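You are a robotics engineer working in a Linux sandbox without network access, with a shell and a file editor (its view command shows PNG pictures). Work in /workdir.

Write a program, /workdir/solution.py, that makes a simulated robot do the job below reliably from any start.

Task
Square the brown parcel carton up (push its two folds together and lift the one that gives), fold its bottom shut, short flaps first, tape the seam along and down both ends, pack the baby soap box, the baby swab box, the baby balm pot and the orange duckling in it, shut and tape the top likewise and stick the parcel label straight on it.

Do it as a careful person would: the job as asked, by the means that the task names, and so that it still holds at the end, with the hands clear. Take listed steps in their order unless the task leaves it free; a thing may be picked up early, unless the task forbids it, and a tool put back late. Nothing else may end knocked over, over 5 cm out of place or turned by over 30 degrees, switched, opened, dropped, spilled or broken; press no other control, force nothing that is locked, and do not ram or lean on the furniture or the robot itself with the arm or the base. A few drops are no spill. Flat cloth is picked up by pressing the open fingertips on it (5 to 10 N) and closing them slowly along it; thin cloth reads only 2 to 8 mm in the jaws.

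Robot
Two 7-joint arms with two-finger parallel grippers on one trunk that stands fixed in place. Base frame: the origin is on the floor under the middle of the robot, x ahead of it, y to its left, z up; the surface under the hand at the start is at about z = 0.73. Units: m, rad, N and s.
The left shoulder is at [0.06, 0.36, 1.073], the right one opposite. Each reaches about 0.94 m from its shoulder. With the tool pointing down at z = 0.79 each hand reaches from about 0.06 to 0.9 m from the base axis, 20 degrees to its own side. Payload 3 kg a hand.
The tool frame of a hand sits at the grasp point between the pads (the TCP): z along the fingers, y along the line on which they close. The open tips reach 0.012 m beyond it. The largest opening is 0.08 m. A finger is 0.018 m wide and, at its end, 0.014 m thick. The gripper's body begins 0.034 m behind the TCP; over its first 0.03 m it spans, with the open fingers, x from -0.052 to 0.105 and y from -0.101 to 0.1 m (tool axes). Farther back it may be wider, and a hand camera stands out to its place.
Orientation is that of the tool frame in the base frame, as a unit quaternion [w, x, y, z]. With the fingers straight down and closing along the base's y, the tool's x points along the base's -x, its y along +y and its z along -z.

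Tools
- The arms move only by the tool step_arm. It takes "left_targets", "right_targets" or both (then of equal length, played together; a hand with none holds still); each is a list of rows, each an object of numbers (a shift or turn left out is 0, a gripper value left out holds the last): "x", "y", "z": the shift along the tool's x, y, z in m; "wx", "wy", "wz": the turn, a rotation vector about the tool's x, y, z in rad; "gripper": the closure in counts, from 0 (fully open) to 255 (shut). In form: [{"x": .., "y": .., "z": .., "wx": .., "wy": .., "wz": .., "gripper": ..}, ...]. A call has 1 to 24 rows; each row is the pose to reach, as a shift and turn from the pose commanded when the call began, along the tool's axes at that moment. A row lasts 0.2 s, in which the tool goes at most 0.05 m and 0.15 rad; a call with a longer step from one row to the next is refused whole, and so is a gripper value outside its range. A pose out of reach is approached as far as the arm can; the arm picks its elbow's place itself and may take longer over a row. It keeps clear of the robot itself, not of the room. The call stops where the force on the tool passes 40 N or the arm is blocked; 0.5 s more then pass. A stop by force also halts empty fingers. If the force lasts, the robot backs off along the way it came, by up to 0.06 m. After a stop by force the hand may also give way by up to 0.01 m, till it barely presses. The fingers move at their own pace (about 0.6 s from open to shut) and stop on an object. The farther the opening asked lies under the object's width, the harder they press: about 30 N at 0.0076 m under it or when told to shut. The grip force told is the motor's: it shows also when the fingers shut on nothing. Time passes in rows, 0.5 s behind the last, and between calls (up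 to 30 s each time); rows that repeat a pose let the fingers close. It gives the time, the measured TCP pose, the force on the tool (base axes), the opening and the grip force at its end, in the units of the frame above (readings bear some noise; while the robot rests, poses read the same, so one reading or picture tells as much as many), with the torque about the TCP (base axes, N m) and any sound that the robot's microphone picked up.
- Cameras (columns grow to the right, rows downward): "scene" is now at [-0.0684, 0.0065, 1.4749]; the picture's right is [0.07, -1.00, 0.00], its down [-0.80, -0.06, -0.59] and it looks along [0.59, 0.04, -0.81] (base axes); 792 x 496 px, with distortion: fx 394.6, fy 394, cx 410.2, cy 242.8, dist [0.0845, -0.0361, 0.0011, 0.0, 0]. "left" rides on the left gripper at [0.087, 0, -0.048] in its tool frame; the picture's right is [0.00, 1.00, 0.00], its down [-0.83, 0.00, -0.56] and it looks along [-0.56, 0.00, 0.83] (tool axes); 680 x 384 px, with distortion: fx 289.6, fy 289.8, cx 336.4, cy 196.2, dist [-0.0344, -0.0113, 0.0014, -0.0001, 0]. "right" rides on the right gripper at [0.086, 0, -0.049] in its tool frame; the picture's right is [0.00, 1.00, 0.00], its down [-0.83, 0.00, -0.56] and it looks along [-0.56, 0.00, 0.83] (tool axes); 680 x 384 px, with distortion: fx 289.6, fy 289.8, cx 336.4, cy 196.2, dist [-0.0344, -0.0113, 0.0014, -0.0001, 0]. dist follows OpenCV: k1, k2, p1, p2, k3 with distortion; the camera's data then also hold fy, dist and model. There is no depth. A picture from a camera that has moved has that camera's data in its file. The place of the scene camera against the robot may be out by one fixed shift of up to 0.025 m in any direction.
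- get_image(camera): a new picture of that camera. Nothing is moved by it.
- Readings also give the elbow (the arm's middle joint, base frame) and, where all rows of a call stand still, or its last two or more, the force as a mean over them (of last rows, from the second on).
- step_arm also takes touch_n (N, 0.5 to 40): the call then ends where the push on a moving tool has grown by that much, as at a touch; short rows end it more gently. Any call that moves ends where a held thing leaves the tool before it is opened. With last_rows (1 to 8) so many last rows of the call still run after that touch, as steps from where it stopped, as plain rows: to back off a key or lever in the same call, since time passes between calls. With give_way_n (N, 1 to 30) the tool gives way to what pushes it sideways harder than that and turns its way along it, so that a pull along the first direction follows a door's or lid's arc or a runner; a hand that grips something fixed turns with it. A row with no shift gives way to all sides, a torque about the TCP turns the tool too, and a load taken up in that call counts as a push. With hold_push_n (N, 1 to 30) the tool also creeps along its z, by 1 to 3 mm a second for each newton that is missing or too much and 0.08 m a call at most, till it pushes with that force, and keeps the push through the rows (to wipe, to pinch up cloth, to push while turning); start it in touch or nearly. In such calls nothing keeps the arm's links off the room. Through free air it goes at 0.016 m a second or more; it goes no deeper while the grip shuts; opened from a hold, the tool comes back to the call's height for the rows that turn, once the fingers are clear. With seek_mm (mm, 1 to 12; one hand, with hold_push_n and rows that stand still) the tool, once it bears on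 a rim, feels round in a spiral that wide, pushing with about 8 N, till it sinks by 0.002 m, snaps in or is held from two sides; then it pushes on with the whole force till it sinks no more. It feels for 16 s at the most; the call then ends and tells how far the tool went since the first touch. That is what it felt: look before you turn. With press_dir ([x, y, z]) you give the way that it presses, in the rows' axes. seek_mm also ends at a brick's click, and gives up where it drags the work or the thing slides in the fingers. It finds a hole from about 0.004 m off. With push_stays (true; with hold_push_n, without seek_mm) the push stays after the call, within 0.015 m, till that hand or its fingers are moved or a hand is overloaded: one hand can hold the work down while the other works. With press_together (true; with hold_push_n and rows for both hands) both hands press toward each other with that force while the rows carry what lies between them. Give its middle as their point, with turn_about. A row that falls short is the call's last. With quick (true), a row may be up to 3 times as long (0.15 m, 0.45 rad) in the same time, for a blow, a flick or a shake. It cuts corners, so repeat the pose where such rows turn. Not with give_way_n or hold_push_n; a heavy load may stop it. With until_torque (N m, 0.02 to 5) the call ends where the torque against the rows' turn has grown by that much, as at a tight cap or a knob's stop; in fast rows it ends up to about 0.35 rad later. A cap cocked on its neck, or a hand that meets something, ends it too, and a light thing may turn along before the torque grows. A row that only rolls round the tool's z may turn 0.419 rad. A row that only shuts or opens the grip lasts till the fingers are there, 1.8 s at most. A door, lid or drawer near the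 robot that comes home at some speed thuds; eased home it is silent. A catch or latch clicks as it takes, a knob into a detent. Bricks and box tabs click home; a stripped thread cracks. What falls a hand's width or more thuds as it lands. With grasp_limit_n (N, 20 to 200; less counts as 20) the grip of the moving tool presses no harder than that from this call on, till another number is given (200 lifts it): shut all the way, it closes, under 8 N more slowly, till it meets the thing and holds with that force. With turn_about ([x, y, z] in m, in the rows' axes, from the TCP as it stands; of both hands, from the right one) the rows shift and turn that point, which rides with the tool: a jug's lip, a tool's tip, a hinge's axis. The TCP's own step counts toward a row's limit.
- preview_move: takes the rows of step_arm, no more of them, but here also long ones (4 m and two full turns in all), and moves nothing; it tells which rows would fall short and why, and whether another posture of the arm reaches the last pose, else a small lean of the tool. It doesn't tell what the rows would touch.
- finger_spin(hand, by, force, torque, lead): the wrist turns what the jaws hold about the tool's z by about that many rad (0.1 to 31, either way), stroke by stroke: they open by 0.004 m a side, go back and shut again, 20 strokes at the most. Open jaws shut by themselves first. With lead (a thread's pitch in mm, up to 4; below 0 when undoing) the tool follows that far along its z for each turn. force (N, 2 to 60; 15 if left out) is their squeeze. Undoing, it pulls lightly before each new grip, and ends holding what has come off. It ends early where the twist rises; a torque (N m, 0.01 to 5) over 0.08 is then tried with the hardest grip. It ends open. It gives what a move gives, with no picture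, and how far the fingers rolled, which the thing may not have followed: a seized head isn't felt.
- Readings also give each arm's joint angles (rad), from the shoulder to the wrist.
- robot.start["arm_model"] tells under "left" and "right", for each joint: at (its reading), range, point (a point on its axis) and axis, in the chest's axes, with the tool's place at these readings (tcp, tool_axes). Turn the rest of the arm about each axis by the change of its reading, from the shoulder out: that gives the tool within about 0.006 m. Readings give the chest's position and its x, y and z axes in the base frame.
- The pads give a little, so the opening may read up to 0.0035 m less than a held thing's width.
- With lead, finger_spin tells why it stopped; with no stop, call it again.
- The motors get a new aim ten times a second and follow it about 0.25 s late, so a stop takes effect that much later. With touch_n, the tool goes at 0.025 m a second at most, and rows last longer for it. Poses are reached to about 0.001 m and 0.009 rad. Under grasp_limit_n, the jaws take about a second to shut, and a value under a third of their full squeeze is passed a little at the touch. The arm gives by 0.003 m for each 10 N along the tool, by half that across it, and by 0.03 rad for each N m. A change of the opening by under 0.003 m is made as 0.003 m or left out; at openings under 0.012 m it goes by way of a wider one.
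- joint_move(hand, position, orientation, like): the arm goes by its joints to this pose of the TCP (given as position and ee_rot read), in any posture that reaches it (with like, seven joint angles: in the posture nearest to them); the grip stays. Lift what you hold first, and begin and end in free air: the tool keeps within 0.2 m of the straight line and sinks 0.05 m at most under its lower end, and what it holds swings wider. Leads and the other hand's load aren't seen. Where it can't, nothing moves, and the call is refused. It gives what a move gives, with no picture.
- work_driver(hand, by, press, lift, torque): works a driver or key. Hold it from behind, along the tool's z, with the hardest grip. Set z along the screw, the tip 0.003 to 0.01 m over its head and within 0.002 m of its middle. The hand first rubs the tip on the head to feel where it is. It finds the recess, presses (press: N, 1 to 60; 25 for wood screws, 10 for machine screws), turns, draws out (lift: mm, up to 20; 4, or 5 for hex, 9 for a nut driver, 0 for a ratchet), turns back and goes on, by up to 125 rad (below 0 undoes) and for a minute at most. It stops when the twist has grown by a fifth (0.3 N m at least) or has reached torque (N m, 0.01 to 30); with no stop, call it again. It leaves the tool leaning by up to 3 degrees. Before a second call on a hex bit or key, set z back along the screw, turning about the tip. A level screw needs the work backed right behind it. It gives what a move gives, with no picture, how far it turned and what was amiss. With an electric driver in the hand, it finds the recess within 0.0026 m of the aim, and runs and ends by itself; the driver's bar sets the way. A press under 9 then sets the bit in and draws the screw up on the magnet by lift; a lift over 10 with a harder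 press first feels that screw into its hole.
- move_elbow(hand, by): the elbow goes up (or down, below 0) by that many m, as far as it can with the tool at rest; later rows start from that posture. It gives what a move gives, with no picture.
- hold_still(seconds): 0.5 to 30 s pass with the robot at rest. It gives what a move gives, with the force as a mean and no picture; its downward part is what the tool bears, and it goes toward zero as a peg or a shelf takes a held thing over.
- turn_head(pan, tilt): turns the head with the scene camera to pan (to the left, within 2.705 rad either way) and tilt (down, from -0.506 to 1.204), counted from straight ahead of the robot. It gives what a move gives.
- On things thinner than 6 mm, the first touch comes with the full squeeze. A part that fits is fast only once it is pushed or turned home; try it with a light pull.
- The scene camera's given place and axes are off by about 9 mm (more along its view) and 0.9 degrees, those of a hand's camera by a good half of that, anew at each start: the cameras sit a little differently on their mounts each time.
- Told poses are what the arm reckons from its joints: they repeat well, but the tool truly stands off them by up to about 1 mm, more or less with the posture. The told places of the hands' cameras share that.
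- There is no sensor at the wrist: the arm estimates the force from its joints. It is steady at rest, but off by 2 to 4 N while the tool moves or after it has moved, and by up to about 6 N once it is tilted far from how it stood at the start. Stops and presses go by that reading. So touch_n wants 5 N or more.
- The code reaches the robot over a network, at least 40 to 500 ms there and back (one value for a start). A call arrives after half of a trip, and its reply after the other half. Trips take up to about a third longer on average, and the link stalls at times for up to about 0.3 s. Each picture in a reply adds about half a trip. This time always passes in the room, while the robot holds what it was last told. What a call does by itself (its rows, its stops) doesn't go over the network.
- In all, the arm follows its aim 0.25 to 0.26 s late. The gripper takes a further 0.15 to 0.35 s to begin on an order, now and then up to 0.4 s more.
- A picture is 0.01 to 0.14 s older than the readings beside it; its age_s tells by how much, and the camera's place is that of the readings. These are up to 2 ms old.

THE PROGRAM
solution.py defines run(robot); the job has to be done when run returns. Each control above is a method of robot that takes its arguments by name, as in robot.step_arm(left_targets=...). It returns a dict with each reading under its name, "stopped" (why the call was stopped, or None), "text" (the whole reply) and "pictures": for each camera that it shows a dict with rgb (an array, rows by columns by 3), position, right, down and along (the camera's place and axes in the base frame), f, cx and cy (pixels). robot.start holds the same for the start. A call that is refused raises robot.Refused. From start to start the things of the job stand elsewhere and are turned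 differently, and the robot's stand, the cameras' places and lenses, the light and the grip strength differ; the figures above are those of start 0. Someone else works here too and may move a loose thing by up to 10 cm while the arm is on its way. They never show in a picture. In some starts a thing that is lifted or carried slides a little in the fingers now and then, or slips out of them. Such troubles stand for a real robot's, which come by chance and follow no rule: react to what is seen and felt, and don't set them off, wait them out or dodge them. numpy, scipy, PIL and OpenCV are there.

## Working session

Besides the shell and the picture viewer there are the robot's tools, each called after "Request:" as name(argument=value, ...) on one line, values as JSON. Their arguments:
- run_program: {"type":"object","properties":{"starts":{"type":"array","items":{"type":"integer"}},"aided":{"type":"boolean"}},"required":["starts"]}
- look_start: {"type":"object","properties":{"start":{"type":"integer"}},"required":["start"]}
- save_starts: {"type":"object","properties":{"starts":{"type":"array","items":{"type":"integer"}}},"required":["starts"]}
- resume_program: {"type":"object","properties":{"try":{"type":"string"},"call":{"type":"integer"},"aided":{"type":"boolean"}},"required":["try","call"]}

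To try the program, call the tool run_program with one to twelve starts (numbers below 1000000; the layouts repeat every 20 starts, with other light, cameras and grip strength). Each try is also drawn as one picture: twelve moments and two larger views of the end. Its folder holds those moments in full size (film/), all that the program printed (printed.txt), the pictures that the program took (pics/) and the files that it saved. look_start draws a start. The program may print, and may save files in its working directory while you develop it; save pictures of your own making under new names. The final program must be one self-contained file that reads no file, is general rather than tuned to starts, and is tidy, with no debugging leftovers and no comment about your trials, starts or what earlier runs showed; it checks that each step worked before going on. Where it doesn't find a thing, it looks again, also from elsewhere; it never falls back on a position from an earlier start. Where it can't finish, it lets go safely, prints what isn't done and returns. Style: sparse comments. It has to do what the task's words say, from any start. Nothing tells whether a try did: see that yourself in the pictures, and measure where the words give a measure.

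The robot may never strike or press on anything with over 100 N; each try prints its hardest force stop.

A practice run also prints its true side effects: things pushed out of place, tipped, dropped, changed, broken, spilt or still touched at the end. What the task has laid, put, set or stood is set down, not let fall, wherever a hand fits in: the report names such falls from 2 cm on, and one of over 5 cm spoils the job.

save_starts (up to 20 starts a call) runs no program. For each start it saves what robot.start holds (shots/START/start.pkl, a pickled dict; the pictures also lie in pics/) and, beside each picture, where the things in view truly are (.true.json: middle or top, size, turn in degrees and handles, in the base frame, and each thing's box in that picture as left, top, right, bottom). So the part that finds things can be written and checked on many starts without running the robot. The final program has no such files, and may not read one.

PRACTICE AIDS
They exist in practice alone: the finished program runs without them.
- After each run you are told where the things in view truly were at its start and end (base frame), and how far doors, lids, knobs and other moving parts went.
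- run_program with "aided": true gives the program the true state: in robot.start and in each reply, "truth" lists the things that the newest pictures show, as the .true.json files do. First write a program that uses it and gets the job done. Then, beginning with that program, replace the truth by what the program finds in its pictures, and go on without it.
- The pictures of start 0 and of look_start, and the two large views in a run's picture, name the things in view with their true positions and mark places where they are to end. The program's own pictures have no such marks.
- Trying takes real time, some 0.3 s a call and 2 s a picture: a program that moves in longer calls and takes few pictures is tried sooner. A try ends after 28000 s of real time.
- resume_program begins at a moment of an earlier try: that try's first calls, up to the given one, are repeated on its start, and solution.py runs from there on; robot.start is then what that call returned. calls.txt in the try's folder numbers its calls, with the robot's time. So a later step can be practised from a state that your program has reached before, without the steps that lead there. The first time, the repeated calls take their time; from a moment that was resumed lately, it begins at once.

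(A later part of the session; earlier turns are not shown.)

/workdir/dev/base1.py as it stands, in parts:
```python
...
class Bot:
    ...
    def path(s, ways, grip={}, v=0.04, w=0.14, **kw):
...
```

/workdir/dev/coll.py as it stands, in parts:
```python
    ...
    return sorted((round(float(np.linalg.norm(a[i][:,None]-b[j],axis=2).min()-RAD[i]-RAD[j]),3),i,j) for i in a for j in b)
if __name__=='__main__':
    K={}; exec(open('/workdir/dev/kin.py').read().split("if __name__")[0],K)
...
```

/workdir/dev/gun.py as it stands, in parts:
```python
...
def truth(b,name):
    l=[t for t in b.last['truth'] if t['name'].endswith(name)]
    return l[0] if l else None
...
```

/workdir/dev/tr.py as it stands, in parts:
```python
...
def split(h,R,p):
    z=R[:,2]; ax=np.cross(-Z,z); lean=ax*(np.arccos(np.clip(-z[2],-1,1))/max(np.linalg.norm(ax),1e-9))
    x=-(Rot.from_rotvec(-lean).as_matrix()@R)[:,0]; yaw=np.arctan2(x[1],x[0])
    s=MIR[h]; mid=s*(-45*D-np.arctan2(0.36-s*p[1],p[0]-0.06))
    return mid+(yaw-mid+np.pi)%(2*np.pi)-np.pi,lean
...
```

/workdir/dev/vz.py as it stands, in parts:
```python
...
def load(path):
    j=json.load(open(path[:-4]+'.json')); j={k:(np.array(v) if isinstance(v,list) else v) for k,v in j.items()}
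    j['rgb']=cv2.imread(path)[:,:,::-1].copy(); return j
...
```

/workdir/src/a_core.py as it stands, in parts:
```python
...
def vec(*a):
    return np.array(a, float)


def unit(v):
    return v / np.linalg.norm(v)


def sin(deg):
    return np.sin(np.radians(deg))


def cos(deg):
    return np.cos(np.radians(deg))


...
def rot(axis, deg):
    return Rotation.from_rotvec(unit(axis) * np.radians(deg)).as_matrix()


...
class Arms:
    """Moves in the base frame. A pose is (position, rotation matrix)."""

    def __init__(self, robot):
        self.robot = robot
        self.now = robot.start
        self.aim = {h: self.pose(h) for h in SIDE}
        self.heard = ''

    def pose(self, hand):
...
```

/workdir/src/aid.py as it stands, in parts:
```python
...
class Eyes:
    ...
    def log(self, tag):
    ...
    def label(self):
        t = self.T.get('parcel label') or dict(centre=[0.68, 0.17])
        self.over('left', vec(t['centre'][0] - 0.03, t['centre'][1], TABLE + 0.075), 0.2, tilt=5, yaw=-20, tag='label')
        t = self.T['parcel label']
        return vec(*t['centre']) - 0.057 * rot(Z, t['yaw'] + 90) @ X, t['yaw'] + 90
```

View /tmp/m.png

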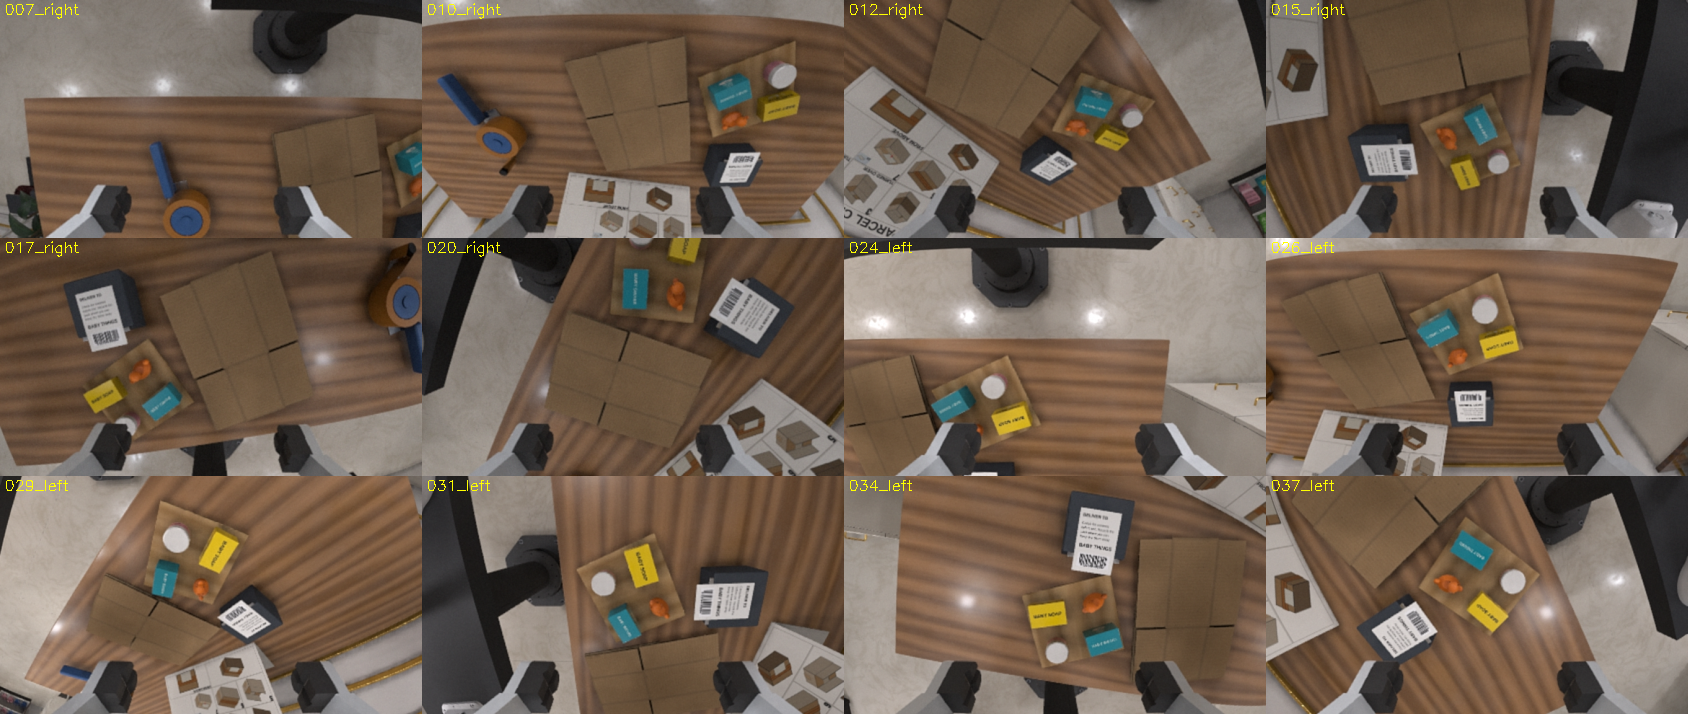

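```bash
cd /workdir; cat > dev/data.py <<'E'
import json,glob,os,cv2,numpy as np
exec(open('/workdir/src/a_core.py').read())
def shots(run):
    """list of (name, cam, tag, picture dict, truth, tool)"""
    L=[json.loads(l) for l in open(run+'/truth.jsonl')]
    fs=sorted(f for f in glob.glob(run+'/pics/*.json') if not f.endswith('.true.json') and not os.path.basename(f).startswith('000'))
    out=[];i=0
    for f in fs:
        j=json.load(open(f)); cam=f[:-5].split('_')[-1]
        k=next((k for k in range(i,len(L)) if L[k]['cam']==cam and np.allclose(L[k]['pos'],j['position'],atol=2e-4)),None)
        if k is None: continue
        i=k+1; j['rgb']=cv2.imread(f[:-5]+'.png')[:,:,::-1].copy()
        out.append((os.path.basename(f)[:-5],cam,L[k]['tag'],j,L[k]['T'],L[k]['tool']))
    return out
E
cat > dev/cal1.py <<'E'
import sys,time
exec(open('/workdir/dev/data.py').read())
np.set_printoptions(precision=2,suppress=True,linewidth=200)
class View:
    def __init__(s,cam,p):
        s.cam=cam; s.rgb=p['rgb']; s.told=vec(*p['position']),np.column_stack([p['right'],p['down'],p['along']])
        s.K=np.array([[p['f'],0,p['cx']],[0,p['fy'],p['cy']],[0,0,1]]); s.dist=vec(*p['dist'])
    def norm(s,uv):
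        n=cv2.undistortPoints(np.array(uv,float).reshape(-1,1,2),s.K,s.dist).reshape(-1,2)
        return np.c_[n,np.ones(len(n))]
def calibrate(views,verbose=True):
    sift=cv2.SIFT_create(contrastThreshold=0.012); F=[]
    for v in views:
        g=cv2.cvtColor(v.rgb,cv2.COLOR_RGB2GRAY); g=cv2.resize(g,None,fx=UP,fy=UP,interpolation=cv2.INTER_CUBIC)
        k,d=sift.detectAndCompute(g,None); uv=(np.array([a.pt for a in k])+0.5-0.25)/UP-0.5
        r=v.norm(uv); F.append((r/np.linalg.norm(r,axis=1)[:,None],np.sqrt(d/d.sum(1)[:,None]),np.array([a.size for a in k])/UP))
    cams=['left','right','scene']; I=[];J=[];A=[];B=[];S=[]
    for i,j in itertools.combinations(range(len(views)),2):
        (pi,Ri),(pj,Rj)=views[i].told,views[j].told
        if np.linalg.norm(pi-pj)<0.03: continue
        a,b=F[i][0]@Ri.T,F[j][0]@Rj.T; n=np.cross(unit(pj-pi),a); n/=np.linalg.norm(n,axis=1)[:,None]
        D=np.sqrt(np.maximum(2-2*F[i][1]@F[j][1].T,0))+2*(abs(n@b.T)>0.05)
        o=np.argsort(D,1)[:,:2]; r=np.arange(len(D)); ok=(D[r,o[:,0]]<0.75*D[r,o[:,1]])&(D[r,o[:,0]]<0.45)&(D.argmin(0)[o[:,0]]==r)
        for k in np.nonzero(ok)[0]: I.append(i);J.append(j);A.append(F[i][0][k]);B.append(F[j][0][o[k,0]]);S.append(max(F[i][2][k],F[j][2][o[k,0]]))
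    I,J,A,B,S=map(np.array,(I,J,A,B,S)); C=np.array([cams.index(v.cam) for v in views])
    P0=np.array([v.told[0] for v in views]);R0=np.array([v.told[1] for v in views])
    sig=np.array([[.004]*3+[.007]*3]*2+[[.015]*3+[.015]*3])
    def geo(x):
        e=x.reshape(3,6)*sig; P=P0+np.einsum('nij,nj->ni',R0,e[C,:3]); R=R0@Rotation.from_rotvec(e[C,3:]).as_matrix()
        a=np.einsum('nij,nj->ni',R[I],A); b=np.einsum('nij,nj->ni',R[J],B); n=np.cross(a,b); nn=np.linalg.norm(n,axis=1); t=P[J]-P[I]
        s=np.sum(np.cross(t,b)*n,1)/nn**2; u=np.sum(np.cross(t,a)*n,1)/nn**2
        return np.sum(t*n,1)/nn,s,u,P[I]+a*s[:,None],nn
    x=np.zeros(18); gap,s,u,pt,nn=geo(x); keep=(s>0.15)&(u>0.15)&(pt[:,2]>0.70)&(pt[:,2]<1.03)&(nn>0.1)&(pt[:,0]<1.05)
    I,J,A,B,S,s,u=[z[keep] for z in (I,J,A,B,S,s,u)]
    w=1/(np.hypot(s,u)/290*(0.25+0.06*S))
    for fs in (8,3,1.2):
        r=least_squares(lambda x:np.r_[geo(x)[0]*w,x],x,loss='cauchy',f_scale=fs); x=r.x
    res=geo(x)[0]*w; cov=np.linalg.inv(r.jac.T@r.jac); e=x.reshape(3,6)*sig; sd=np.sqrt(np.diag(cov)).reshape(3,6)*sig
    if verbose:
        print('matches',len(I),'inl',(abs(res)<2).sum(),[int(((abs(res)<2)&((C[I]==c)|(C[J]==c))).sum()) for c in range(3)],'med %.2f'%np.median(abs(res)))
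        for c in range(3): print('  ',cams[c],e[c,:3]*1e3,np.degrees(e[c,3:]),'+-',sd[c,:3]*1e3,np.degrees(sd[c,3:]))
    return dict(zip(cams,e))
UP=1
if __name__=='__main__':
  for s in (0,1,2,10,12,17):
    S=shots(f'runs/074_start{s}'); t=time.time()
    calibrate([View(c,p) for n,c,tag,p,T,_ in S[:-1]]); print('   t',round(time.time()-t,1))
E
python3 dev/cal1.py
```

```text
matches 5811 inl 4675 [3522, 3168, 514] med 0.66
   left [ 1.04  7.29 -1.  ] [-0.33 -0.03 -0.31] +- [0.16 0.18 0.23] [0.02 0.02 0.02]
   right [ 3.48  0.83 -1.08] [-0.11  0.41 -0.52] +- [0.2  0.18 0.23] [0.02 0.02 0.01]
   scene [  5.6  -14.45  -6.76] [-0.43  0.03 -0.72] +- [2.33 2.59 1.46] [0.14 0.13 0.05]
   t 3.4
matches 4092 inl 3191 [2131, 2229, 528] med 0.66
   left [ 3.53 -5.73 -3.32] [-0.65 -0.46 -0.3 ] +- [0.18 0.23 0.21] [0.03 0.02 0.02]
   right [ 3.99 -1.03  2.31] [-0.31  0.06 -0.56] +- [0.2  0.26 0.2 ] [0.03 0.03 0.01]
   scene [ -4.06 -25.1  -14.52] [-1.09 -0.31  0.09] +- [2.08 2.22 1.13] [0.13 0.12 0.04]
   t 3.0
matches 2973 inl 2382 [1636, 1681, 300] med 0.66
   left [ 2.96  2.51 -3.17] [-0.21  0.41 -0.55] +- [0.21 0.31 0.27] [0.04 0.02 0.02]
   right [-1.31  5.03  4.96] [ 0.61 -0.46 -0.13] +- [0.24 0.3  0.27] [0.04 0.03 0.02]
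   scene [ -6.29 -20.74 -22.3 ] [-0.99  0.16 -0.51] +- [3.93 3.46 1.86] [0.18 0.2  0.07]
   t 1.8
matches 3668 inl 2832 [2061, 2102, 222] med 0.69
   left [-2.61  1.42  9.38] [-0.07  0.14 -0.2 ] +- [0.16 0.24 0.24] [0.03 0.02 0.02]
   right [ 5.   -2.09  1.99] [-0.31 -0.39 -0.25] +- [0.2  0.25 0.25] [0.03 0.02 0.02]
   scene [ 2.75 -6.84  9.05] [0.96 0.85 0.36] +- [3.47 3.72 2.88] [0.2  0.19 0.08]
   t 3.2
matches 4519 inl 3577 [2499, 2498, 465] med 0.64
   left [-0.62 -0.56 -4.36] [-0.36 -0.53  0.34] +- [0.17 0.22 0.25] [0.03 0.02 0.02]
   right [ 2.2  -0.91  3.25] [ 0.2   0.03 -0.31] +- [0.2  0.21 0.25] [0.03 0.02 0.01]
   scene [ -4.04  -8.44 -10.35] [0.59 0.36 0.25] +- [2.34 2.57 1.67] [0.14 0.13 0.05]
   t 2.6
matches 5121 inl 4017 [3163, 2770, 179] med 0.71
   left [-0.29 -2.22  7.37] [ 0.24 -0.35  0.4 ] +- [0.17 0.18 0.25] [0.02 0.02 0.02]
   right [3.86 3.61 6.48] [ 0.02 -0.05 -0.19] +- [0.18 0.21 0.24] [0.03 0.02 0.02]
   scene [ 0.07  2.95 -0.48] [1.23 1.15 0.85] +- [3.23 3.76 2.59] [0.21 0.18 0.07]
   t 3.0
```

```bash
cd /workdir; cat > dev/cal2.py <<'E'
exec(open('/workdir/dev/cal1.py').read().split("if __name__")[0])
def project(v,e,P):
    p,R=v.told; p=p+R@e[:3]; R=R@Rotation.from_rotvec(e[3:]).as_matrix()
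    d=(P-p)@R; x,y=d[...,0]/d[...,2],d[...,1]/d[...,2]; k1,k2,p1,p2,k3=v.dist; r2=x*x+y*y; g=1+r2*(k1+r2*k2)
    return np.stack([(x*g+2*p1*x*y+p2*(r2+2*x*x))*v.K[0,0]+v.K[0,2],(y*g+p1*(r2+2*y*y)+2*p2*x*y)*v.K[1,1]+v.K[1,2]],-1).astype(np.float32)
for s in (0,1,2,10,12,17):
    S=shots(f'runs/074_start{s}'); V=[View(c,p) for n,c,tag,p,T,_ in S[:-1]]; E=calibrate(V,False)
    T={}; [T.update(x[4]) for x in S]; t=T['baby soap box']; c=vec(*t['centre']); c[2]=0.770
    g=np.arange(-70,70.1,0.5)/1e3; u,w=np.meshgrid(g,g); Q=rot(Z,t['yaw']); out={0:[],1:[]}
    for v in V:
        if v.cam=='scene': continue
        for k in (0,1):
            m=project(v,E[v.cam]*k,c+u[...,None]*Q[:,0]+w[...,None]*Q[:,1])
            if m[...,0].min()<0 or m[...,0].max()>680 or m[...,1].min()<0 or m[...,1].max()>310: break
            im=cv2.remap(v.rgb,m[...,0],m[...,1],cv2.INTER_CUBIC).astype(float); y=im[...,1]-im[...,2]; top=np.percentile(y[100:180,80:200],80)
            M=ndimage.binary_fill_holes(y>0.75*top); l,n=ndimage.label(M); M=l==l[140,140]
            d=np.sign((v.told[0]-c)@Q)[:2]
            # edges on the far side from the camera are true top edges
            ex=(u[M][abs(w[M])<0.015]*-d[0]); ey=(w[M][abs(u[M])<0.025]*-d[1])
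            if len(ex) and len(ey): out[k].append((np.percentile(ex,99.5)-0.04)*-d[0]*1e3); out[k].append((np.percentile(ey,99.5)-0.026)*-d[1]*1e3)
    print(s,'raw',np.round(out[0],1)); print(s,'cal',np.round(out[1],1))
E
python3 dev/cal2.py
```

```text
0 raw [ 9.  16.5 11.5 -9.  13.5 -2.  26.   7.5]
0 cal [  8.5   7.    4.   -1.5 -29.5 -43.5]
1 raw [ 6.  -2.  -2.   2.5  4.   2.   3.   2.9]
1 cal [ 4.5 -3.  -0.5  0.5  2.5  1.   3.5  0.5]
2 raw [  0.5   9.5  -3.5   7.  -10.   -1.   -7.5  -7.   -0.5   2.5   0.5 -11. ]
2 cal [-3.  -3.  -2.5  2.  -2.5 -2.5  1.5 -2.5 29.8 43.5]
10 raw [ 1.   1.   4.5 -1.5 -4.  -2.  -6.  -0.5 -3.   5.   3.   3.   1.5 -2.5]
10 cal [ 3.5 -1.5  4.5 -2.  -1.5 -0.5 -1.5 -1.  -1.5  2.   2.5  3.   3.  -1. ]
12 raw [-5.5  5.5 -2.5 -2.5 -0.  -2. ]
12 cal [ 2.  -0.5  1.5 -1.   1.5  0.5]
17 raw [ 1.5 -4.   2.   2.  -3.   6. ]
17 cal [  4.5  -3.5  -1.5  -2.  -29.5  43.5]
```

```bash
cd /workdir; cat > dev/ch1.py <<'E'
exec(open('/workdir/dev/data.py').read())
rows=[]
for f in ['runs/074_start10/pics/010_right.png','runs/074_start0/pics/'+sorted(os.listdir('runs/074_start0/pics'))[9],'runs/073_start19/pics/405_right.png','runs/073_start19/pics/461_right.png']:
    if not f.endswith('png'): f=f[:-4]+'png'
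    im=cv2.imread(f); L=np.log(cv2.GaussianBlur(im.astype(np.float32),(0,0),1.0)+6); b,g,r=L[...,0],L[...,1],L[...,2]
    h=(r-g)/np.maximum(r-b,0.15)
    gl=np.hypot(*np.gradient(L.mean(2)))
    t=lambda a,lo,hi: cv2.cvtColor((np.clip((a-lo)/(hi-lo),0,1)*255).astype(np.uint8),cv2.COLOR_GRAY2BGR)
    rows.append(np.hstack([im,t(h,0.25,0.6),t(gl,0,0.05)]))
cv2.imwrite('/tmp/m.png',cv2.resize(np.vstack(rows),None,fx=0.85,fy=0.85,interpolation=cv2.INTER_AREA))
E
python3 dev/ch1.py
```

```text
(no output)
```

View /tmp/m.png

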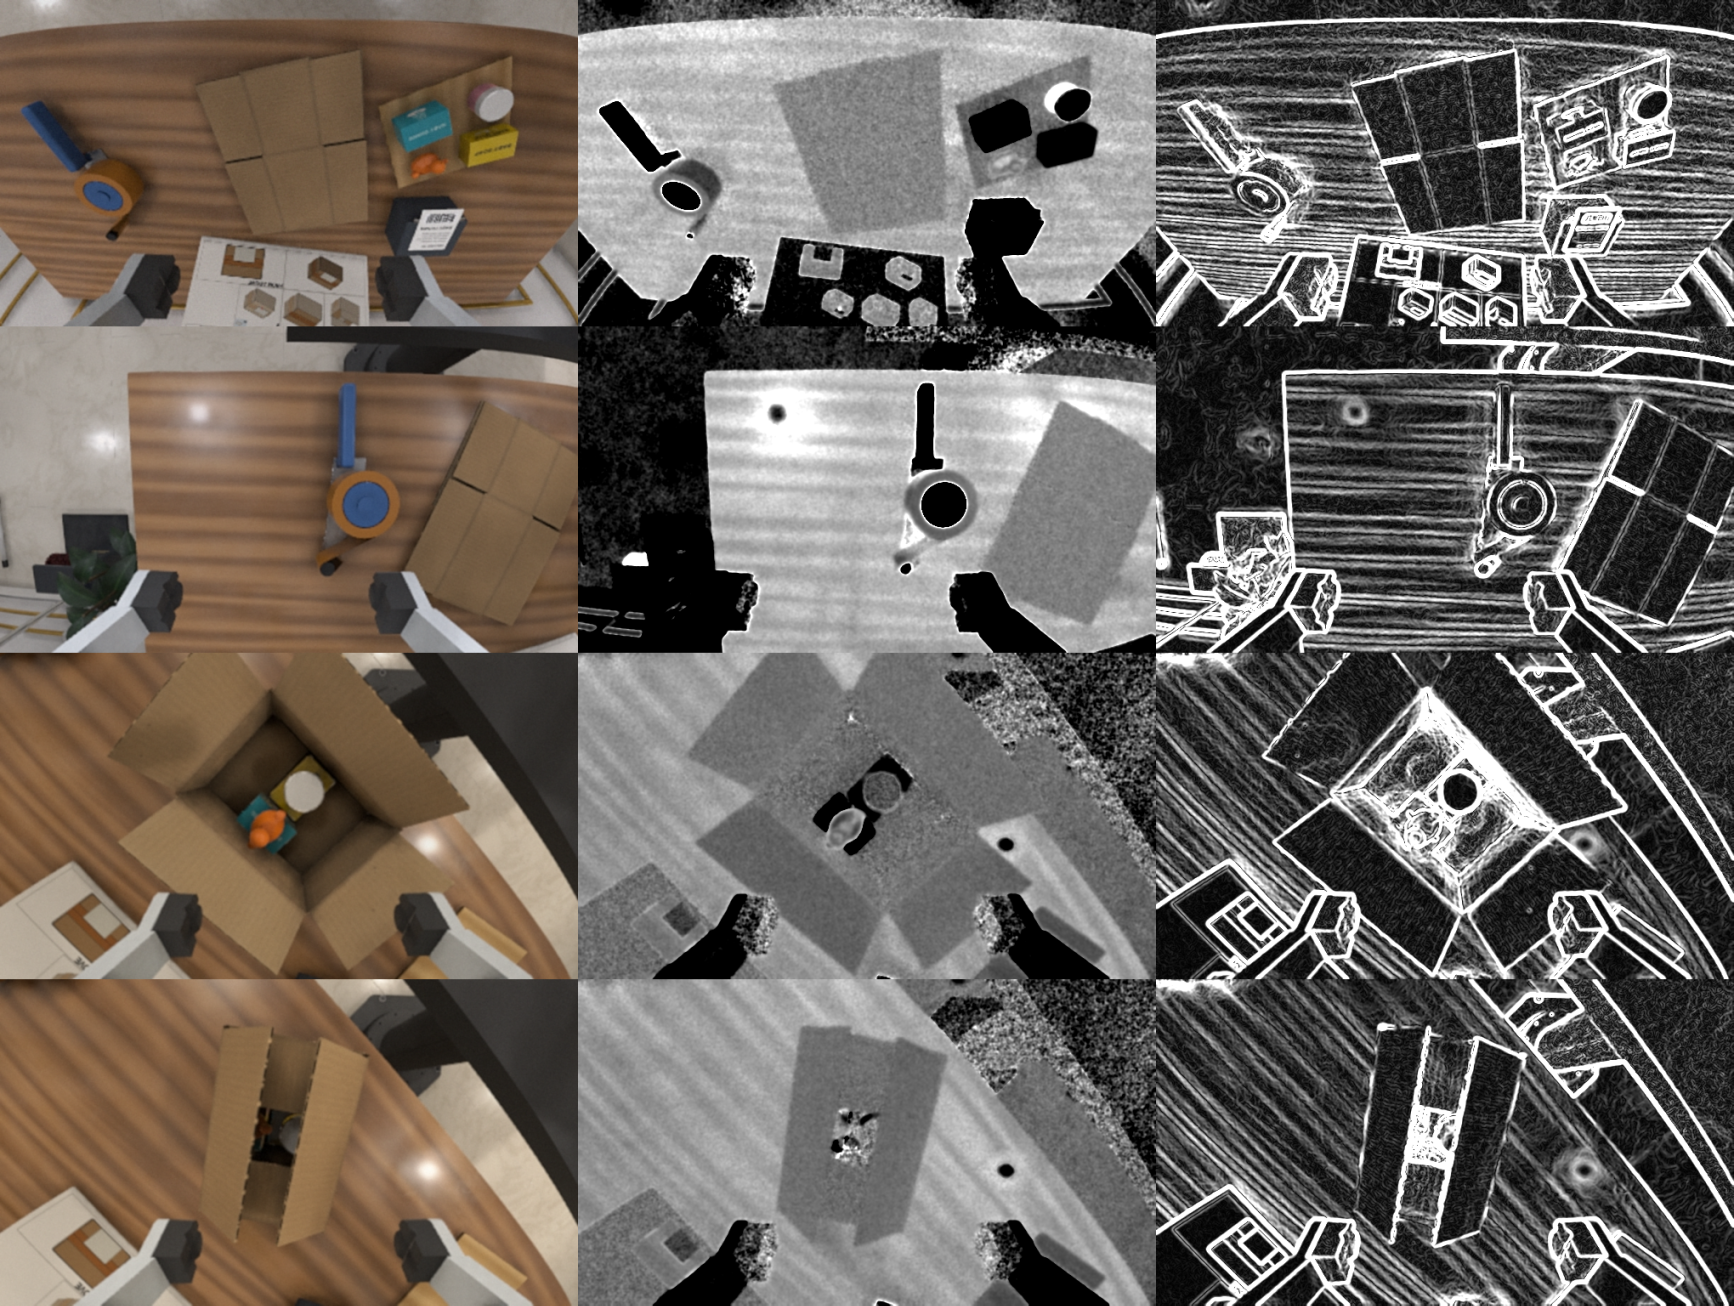

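Request:
run_program(starts=[19,25], aided=true)

```text
start 19: the program ran to its end; ended at 53 s after 31 calls; force stops 0; side effects: none; picture: runs/075_start19/film.png
truly, at the start (base frame, m): brown parcel carton middle [0.496, -0.112, 0.732], turned 0.0 degrees; baby soap box middle [0.394, 0.339, 0.754], turned 5.0 degrees; brown parcel carton inside top [0.496, -0.162, 0.808], turned 0.0 degrees; baby swab box middle [0.516, 0.272, 0.759], turned 15.0 degrees; baby balm pot middle [0.411, 0.252, 0.758], turned -79.0 degrees; orange duckling middle [0.5, 0.359, 0.761], turned -149.0 degrees; parcel label middle [0.673, 0.147, 0.805], turned -67.0 degrees; brown parcel carton left bottom flap middle [0.466, -0.202, 0.738], turned to 0.0 degrees (shut 90.0, open 0.0); brown parcel carton left wall middle [0.465, -0.112, 0.738], turned to 2.0 degrees (shut 90.0, open 0.0); brown parcel carton front bottom flap middle [0.496, -0.206, 0.732], turned to 0.0 degrees (shut 90.0, open 0.0); brown parcel carton back bottom flap middle [0.646, -0.206, 0.741], turned to 0.0 degrees (shut 90.0, open 0.0); brown parcel carton back wall middle [0.645, -0.112, 0.741], turned to 178.0 degrees (shut 90.0, open 0.0); brown parcel carton left top flap middle [0.465, -0.022, 0.738], turned to 0.0 degrees (shut 90.0, open 0.0); gift board middle [0.457, 0.307, 0.734], turned -79.0 degrees; brown parcel carton front top flap middle [0.495, -0.018, 0.732], turned to 0.0 degrees (shut 90.0, open 0.0); blue tape gun middle [0.467, -0.401, 0.759], turned -7.0 degrees
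truly, at the end (base frame, m): brown parcel carton middle [0.496, -0.112, 0.732], turned 0.0 degrees; baby soap box middle [0.394, 0.339, 0.754], turned 5.0 degrees; brown parcel carton inside top [0.496, -0.162, 0.808], turned 0.0 degrees; baby swab box middle [0.516, 0.272, 0.759], turned 15.0 degrees; baby balm pot middle [0.411, 0.252, 0.758], turned -79.0 degrees; orange duckling middle [0.5, 0.359, 0.761], turned -149.0 degrees; parcel label middle [0.673, 0.147, 0.805], turned -67.0 degrees; blue tape gun middle [0.467, -0.401, 0.759], turned -7.0 degrees; gift board middle [0.457, 0.307, 0.734], turned -79.0 degrees
truly, parts that move: brown parcel carton left bottom flap turns from 90 (shut) to 0 (open) degrees: 0 at the start, 0 to 0 on the way, 0 at the end; brown parcel carton left wall turns from 90 (shut) to 0 (open) degrees: 2 at the start, 2 to 2 on the way, 2 at the end; brown parcel carton front bottom flap turns from 90 (shut) to 0 (open) degrees: 0 at the start, 0 to 0 on the way, 0 at the end; brown parcel carton back bottom flap turns from 90 (shut) to 0 (open) degrees: 0 at the start, 0 to 0 on the way, 0 at the end; brown parcel carton back wall turns from 90 (shut) to 0 (open) degrees: 178 at the start, 178 to 178 on the way, 178 at the end; brown parcel carton left top flap turns from 90 (shut) to 0 (open) degrees: 0 at the start, 0 to 0 on the way, 0 at the end; brown parcel carton front top flap turns from 90 (shut) to 0 (open) degrees: 0 at the start, 0 to 0 on the way, 0 at the end; brown parcel carton back top flap turns from 90 (shut) to 0 (open) degrees: 0 at the start, 0 to 0 on the way, 0 at the end

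start 25: the program ran to its end; ended at 46 s after 31 calls; force stops 0; side effects: none; picture: runs/075_start25/film.png
truly, at the start (base frame, m): brown parcel carton middle [0.363, -0.131, 0.732], turned 0.0 degrees; baby soap box middle [0.385, 0.268, 0.754], turned -38.0 degrees; brown parcel carton inside top [0.363, -0.18, 0.808], turned 0.0 degrees; baby swab box middle [0.43, 0.137, 0.759], turned -28.0 degrees; baby balm pot middle [0.339, 0.194, 0.758], turned -122.0 degrees; orange duckling middle [0.476, 0.212, 0.761], turned 168.0 degrees; parcel label middle [0.613, 0.176, 0.805], turned -76.0 degrees; label feeder middle [0.638, 0.182, 0.767], turned -76.0 degrees; gift board middle [0.409, 0.203, 0.734], turned -122.0 degrees; brown parcel carton back bottom flap middle [0.513, -0.225, 0.741], turned to 0.0 degrees (shut 90.0, open 0.0); brown parcel carton back wall middle [0.513, -0.131, 0.741], turned to 178.0 degrees (shut 90.0, open 0.0); brown parcel carton back top flap middle [0.513, -0.037, 0.741], turned to 0.0 degrees (shut 90.0, open 0.0); brown parcel carton front bottom flap middle [0.363, -0.224, 0.732], turned to 0.0 degrees (shut 90.0, open 0.0); brown parcel carton right top flap middle [0.544, -0.041, 0.734], turned to -0.0 degrees (shut 90.0, open 0.0); blue tape gun middle [0.435, -0.472, 0.759], turned -11.0 degrees; brown parcel carton left bottom flap middle [0.333, -0.22, 0.738], turned to 0.0 degrees (shut 90.0, open 0.0)
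truly, at the end (base frame, m): brown parcel carton middle [0.363, -0.131, 0.732], turned 0.0 degrees; baby soap box middle [0.385, 0.268, 0.754], turned -38.0 degrees; brown parcel carton inside top [0.363, -0.18, 0.808], turned 0.0 degrees; baby swab box middle [0.43, 0.137, 0.759], turned -28.0 degrees; baby balm pot middle [0.339, 0.194, 0.758], turned -122.0 degrees; orange duckling middle [0.476, 0.212, 0.761], turned 168.0 degrees; parcel label middle [0.613, 0.176, 0.805], turned -76.0 degrees; blue tape gun middle [0.435, -0.472, 0.759], turned -11.0 degrees
truly, parts that move: brown parcel carton back bottom flap turns from 90 (shut) to 0 (open) degrees: 0 at the start, 0 to 0 on the way, 0 at the end; brown parcel carton back wall turns from 90 (shut) to 0 (open) degrees: 178 at the start, 178 to 178 on the way, 178 at the end; brown parcel carton back top flap turns from 90 (shut) to 0 (open) degrees: 0 at the start, 0 to 0 on the way, 0 at the end; brown parcel carton front bottom flap turns from 90 (shut) to 0 (open) degrees: 0 at the start, 0 to 0 on the way, 0 at the end; brown parcel carton right top flap turns from 90 (shut) to 0 (open) degrees: -0 at the start, -0 to -0 on the way, -0 at the end; brown parcel carton left bottom flap turns from 90 (shut) to 0 (open) degrees: 0 at the start, 0 to 0 on the way, 0 at the end; brown parcel carton left wall turns from 90 (shut) to 0 (open) degrees: 2 at the start, 2 to 2 on the way, 2 at the end; brown parcel carton front top flap turns from 90 (shut) to 0 (open) degrees: 0 at the start, 0 to 0 on the way, 0 at the end
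```

```bash
cd /workdir; cat > dev/col1.py <<'E'
exec(open('/workdir/dev/cal2.py').read().split("for s in (0,1")[0])
import pickle
runs=[f'runs/074_start{s}' for s in (0,1,2,10,12,17)]+['runs/075_start19','runs/075_start25']
for run in runs:
    S=shots(run); V=[View(c,p) for n,c,tag,p,T,_ in S[:-1]]; E=calibrate(V,False)
    T={}; [T.update(x[4]) for x in S]
    def pts(n,z,offs):
        t=T[n]; Q=rot(Z,t['yaw']); return np.array([vec(*t['centre'][:2],z)+Q@vec(a,b,0) for a,b in offs])
    G=[(a,b) for a in (-1,-.5,0,.5,1) for b in (-1,-.5,0,.5,1)]
    gx=T['blue tape gun']['centre'][0]
    P={'table':np.array([(gx+a*0.1,y+b*0.02,0.73) for a,b in G for y in (-0.72,0.5)]),'card':pts('c',0.74,[(0.07+a*.1,b*.1) for a,b in G]),
       'soap':pts('baby soap box',0.77,[(a*.03,b*.018) for a,b in G]),'swab':pts('baby swab box',0.78,[(a*.03,b*.018) for a,b in G]),'pot':pts('baby balm pot',0.778,[(a*.01,b*.01) for a,b in G]),
       'duck':pts('orange duckling',0.76,[(a*.005,b*.005) for a,b in G]),'hub':pts('blue tape gun',0.788,[(0.032+a*.01,0.008+b*.01) for a,b in G]),
       'roll':pts('blue tape gun',0.785,[(0.032+0.045*cos(a),0.008+0.045*sin(a)) for a in range(0,360,20)])}
    for cam in ('left','right','scene'):
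        o=''
        for k,p in P.items():
            c=[]
            for v in V:
                if v.cam!=cam: continue
                m=project(v,E[cam],p); ok=(m[:,0]>0)&(m[:,0]<v.rgb.shape[1]-1)&(m[:,1]>0)&(m[:,1]<(280 if cam!='scene' else 490))&((p-v.told[0])@v.told[1][:,2]>0.1)
                c+=list(cv2.GaussianBlur(v.rgb,(0,0),1)[m[ok,1].astype(int),m[ok,0].astype(int)])
            if c:
                L=np.log(np.array(c,float)+4); o+=' %s %3.0f %5.2f %5.2f|'%(k[:2],np.median(np.max(c,1)),np.median(L[:,0]-L[:,1]),np.median(L[:,1]-L[:,2]))
            else: o+=' '*20
        print(run[-2:],cam[0],o)
E
python3 dev/col1.py
```

```text
t0 l  ta 147  0.24  0.25| ca 130  0.20  0.28| so 224  0.14  1.14| sw 170 -1.01 -0.11| po 248  0.00 -0.01| du 179  0.62  0.75| hu 131 -0.23 -0.32| ro 142  0.29  0.25|
t0 r  ta 130  0.26  0.26| ca 122  0.21  0.29| so 214  0.16  1.30| sw 164 -0.73 -0.08| po 223  0.02  0.00| du 154  0.65  0.69| hu 121 -0.36 -0.40| ro 140  0.39  0.56|
t0 s  ta 129  0.25  0.27| ca 108  0.20  0.31| so 197  0.14  1.35| sw 147 -1.01 -0.09| po 206 -0.00  0.01| du 142  0.69  1.02| hu 117 -0.41 -0.41| ro 132  0.37  0.58|
t1 l  ta 132  0.28  0.30| ca 120  0.24  0.33| so 179  0.17  1.38| sw 145 -0.79 -0.07| po 187  0.03  0.02| du 150  0.65  0.85|                     ro  92  0.29  0.31|
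t1 r  ta 128  0.26  0.31| ca 135  0.22  0.36| so 204  0.15  1.19| sw 142 -1.05 -0.05| po 201  0.01  0.04| du 154  0.66  0.87| hu 134 -0.29 -0.31| ro 162  0.37  0.58|
t1 s  ta 131  0.23  0.28| ca 125  0.19  0.32| so 177  0.13  1.33| sw 146 -0.85 -0.08| po 192 -0.02  0.01| du 186  0.56  0.76| hu 130 -0.40 -0.40| ro 148  0.35  0.56|
t2 l  ta 146  0.22  0.25| ca 113  0.17  0.27| so 215  0.11  1.44| sw 181 -1.21 -0.13| po 236 -0.03 -0.03| du 179  0.56  0.68| hu 140  0.17  0.27| ro 121  0.18  0.27|
t2 r  ta 112  0.19  0.22| ca 113  0.14  0.25| so 157  0.10  1.46| sw 142 -0.93 -0.13| po 177 -0.06 -0.03| du 120  0.58  0.77| hu 116  0.13 -0.01| ro 122  0.22  0.26|
t2 s  ta 128  0.21  0.28| ca 111  0.16  0.29| so 171  0.11  1.45| sw 135 -1.08 -0.10| po 179 -0.04  0.00| du 149  0.57  0.69| hu 127 -0.45 -0.43| ro 134  0.30  0.47|
10 l  ta 137  0.29  0.30| ca 107  0.24  0.31| so 205  0.17  1.47| sw 133 -0.93 -0.10| po 192  0.03  0.01| du 165  0.64  0.77| hu 108  0.26  0.32| ro 101  0.25  0.33|
10 r  ta 110  0.27  0.26| ca 103  0.22  0.30| so 159  0.17  1.25| sw 119 -0.91 -0.10| po 162  0.02  0.01| du 129  0.66  0.81| hu  99 -0.24 -0.31| ro 112  0.35  0.37|
10 s  ta 126  0.32  0.32| ca 106  0.25  0.32| so 171  0.20  1.47| sw 106 -0.72 -0.04| po 163  0.06  0.04| du 148  0.67  0.78| hu 112 -0.37 -0.39| ro 134  0.41  0.50|
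12 l  ta 154  0.28  0.28| ca 137  0.25  0.31| so 233  0.17  1.29| sw 171 -1.00 -0.08| po 247  0.03  0.01| du 174  0.65  0.79|                                        
12 r  ta 133  0.28  0.26| ca 120  0.23  0.30| so 206  0.16  1.25| sw 155 -1.06 -0.10| po 205  0.03  0.01| du 162  0.63  0.73| hu 130 -0.36 -0.41| ro 144  0.38  0.52|
12 s  ta 150  0.28  0.29| ca 122  0.25  0.32| so 231  0.17  1.39| sw 162 -0.95 -0.06| po 238  0.03  0.02| du 175  0.66  0.88| hu 125 -0.36 -0.39| ro 144  0.39  0.53|
17 l  ta 147  0.33  0.36| ca 130  0.29  0.39| so 235  0.20  1.24| sw 148 -1.04 -0.03| po 227  0.07  0.07| du 179  0.67  0.88| hu  98 -0.18 -0.24| ro 136  0.41  0.48|
17 r  ta 145  0.28  0.31| ca 133  0.25  0.35| so 219  0.18  1.30| sw 133 -1.00 -0.05| po 221  0.03  0.04| du 138  0.66  0.77| hu 125 -0.34 -0.35| ro 160  0.41  0.63|
17 s  ta 152  0.29  0.36| ca 124  0.24  0.37| so 237  0.16  1.27| sw 141 -0.85 -0.03| po 226  0.03  0.06| du 219  0.60  0.85| hu 110 -0.32 -0.32| ro 141  0.38  0.55|
19 l  ta 178  0.28  0.34| ca 142  0.26  0.38| so 254  0.12  1.01| sw 183 -0.90 -0.03| po 252  0.02  0.05| du 221  0.62  0.85|                     ro 126  0.31  0.35|
19 r  ta 144  0.29  0.35| ca 133  0.26  0.38| so 221  0.17  1.27| sw 139 -0.77 -0.01| po 219  0.04  0.07| du 150  0.69  0.98| hu 123 -0.33 -0.33| ro 162  0.42  0.67|
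19 s  ta 160  0.26  0.31| ca 139  0.23  0.35| so 252  0.12  1.37| sw 164 -0.80 -0.03| po 242  0.01  0.04| du 237  0.57  0.79| hu 134 -0.37 -0.35| ro 162  0.36  0.55|
25 l  ta 149  0.25  0.29| ca 131  0.22  0.33| so 236  0.14  1.19| sw 149 -1.13 -0.07| po 222  0.03  0.03| du 179  0.63  0.78|                     ro 137  0.23  0.32|
25 r  ta 148  0.26  0.31| ca 141  0.23  0.35| so 218  0.16  1.34| sw 155 -0.88 -0.05| po 227  0.02  0.04| du 164  0.62  0.71| hu 142 -0.33 -0.35| ro 166  0.38  0.59|
25 s  ta 153  0.25  0.31| ca 132  0.22  0.35| so 229  0.14  1.49| sw 142 -0.87 -0.03| po 220  0.01  0.05| du 203  0.60  0.81| hu 127 -0.39 -0.37| ro 147  0.37  0.60|
```

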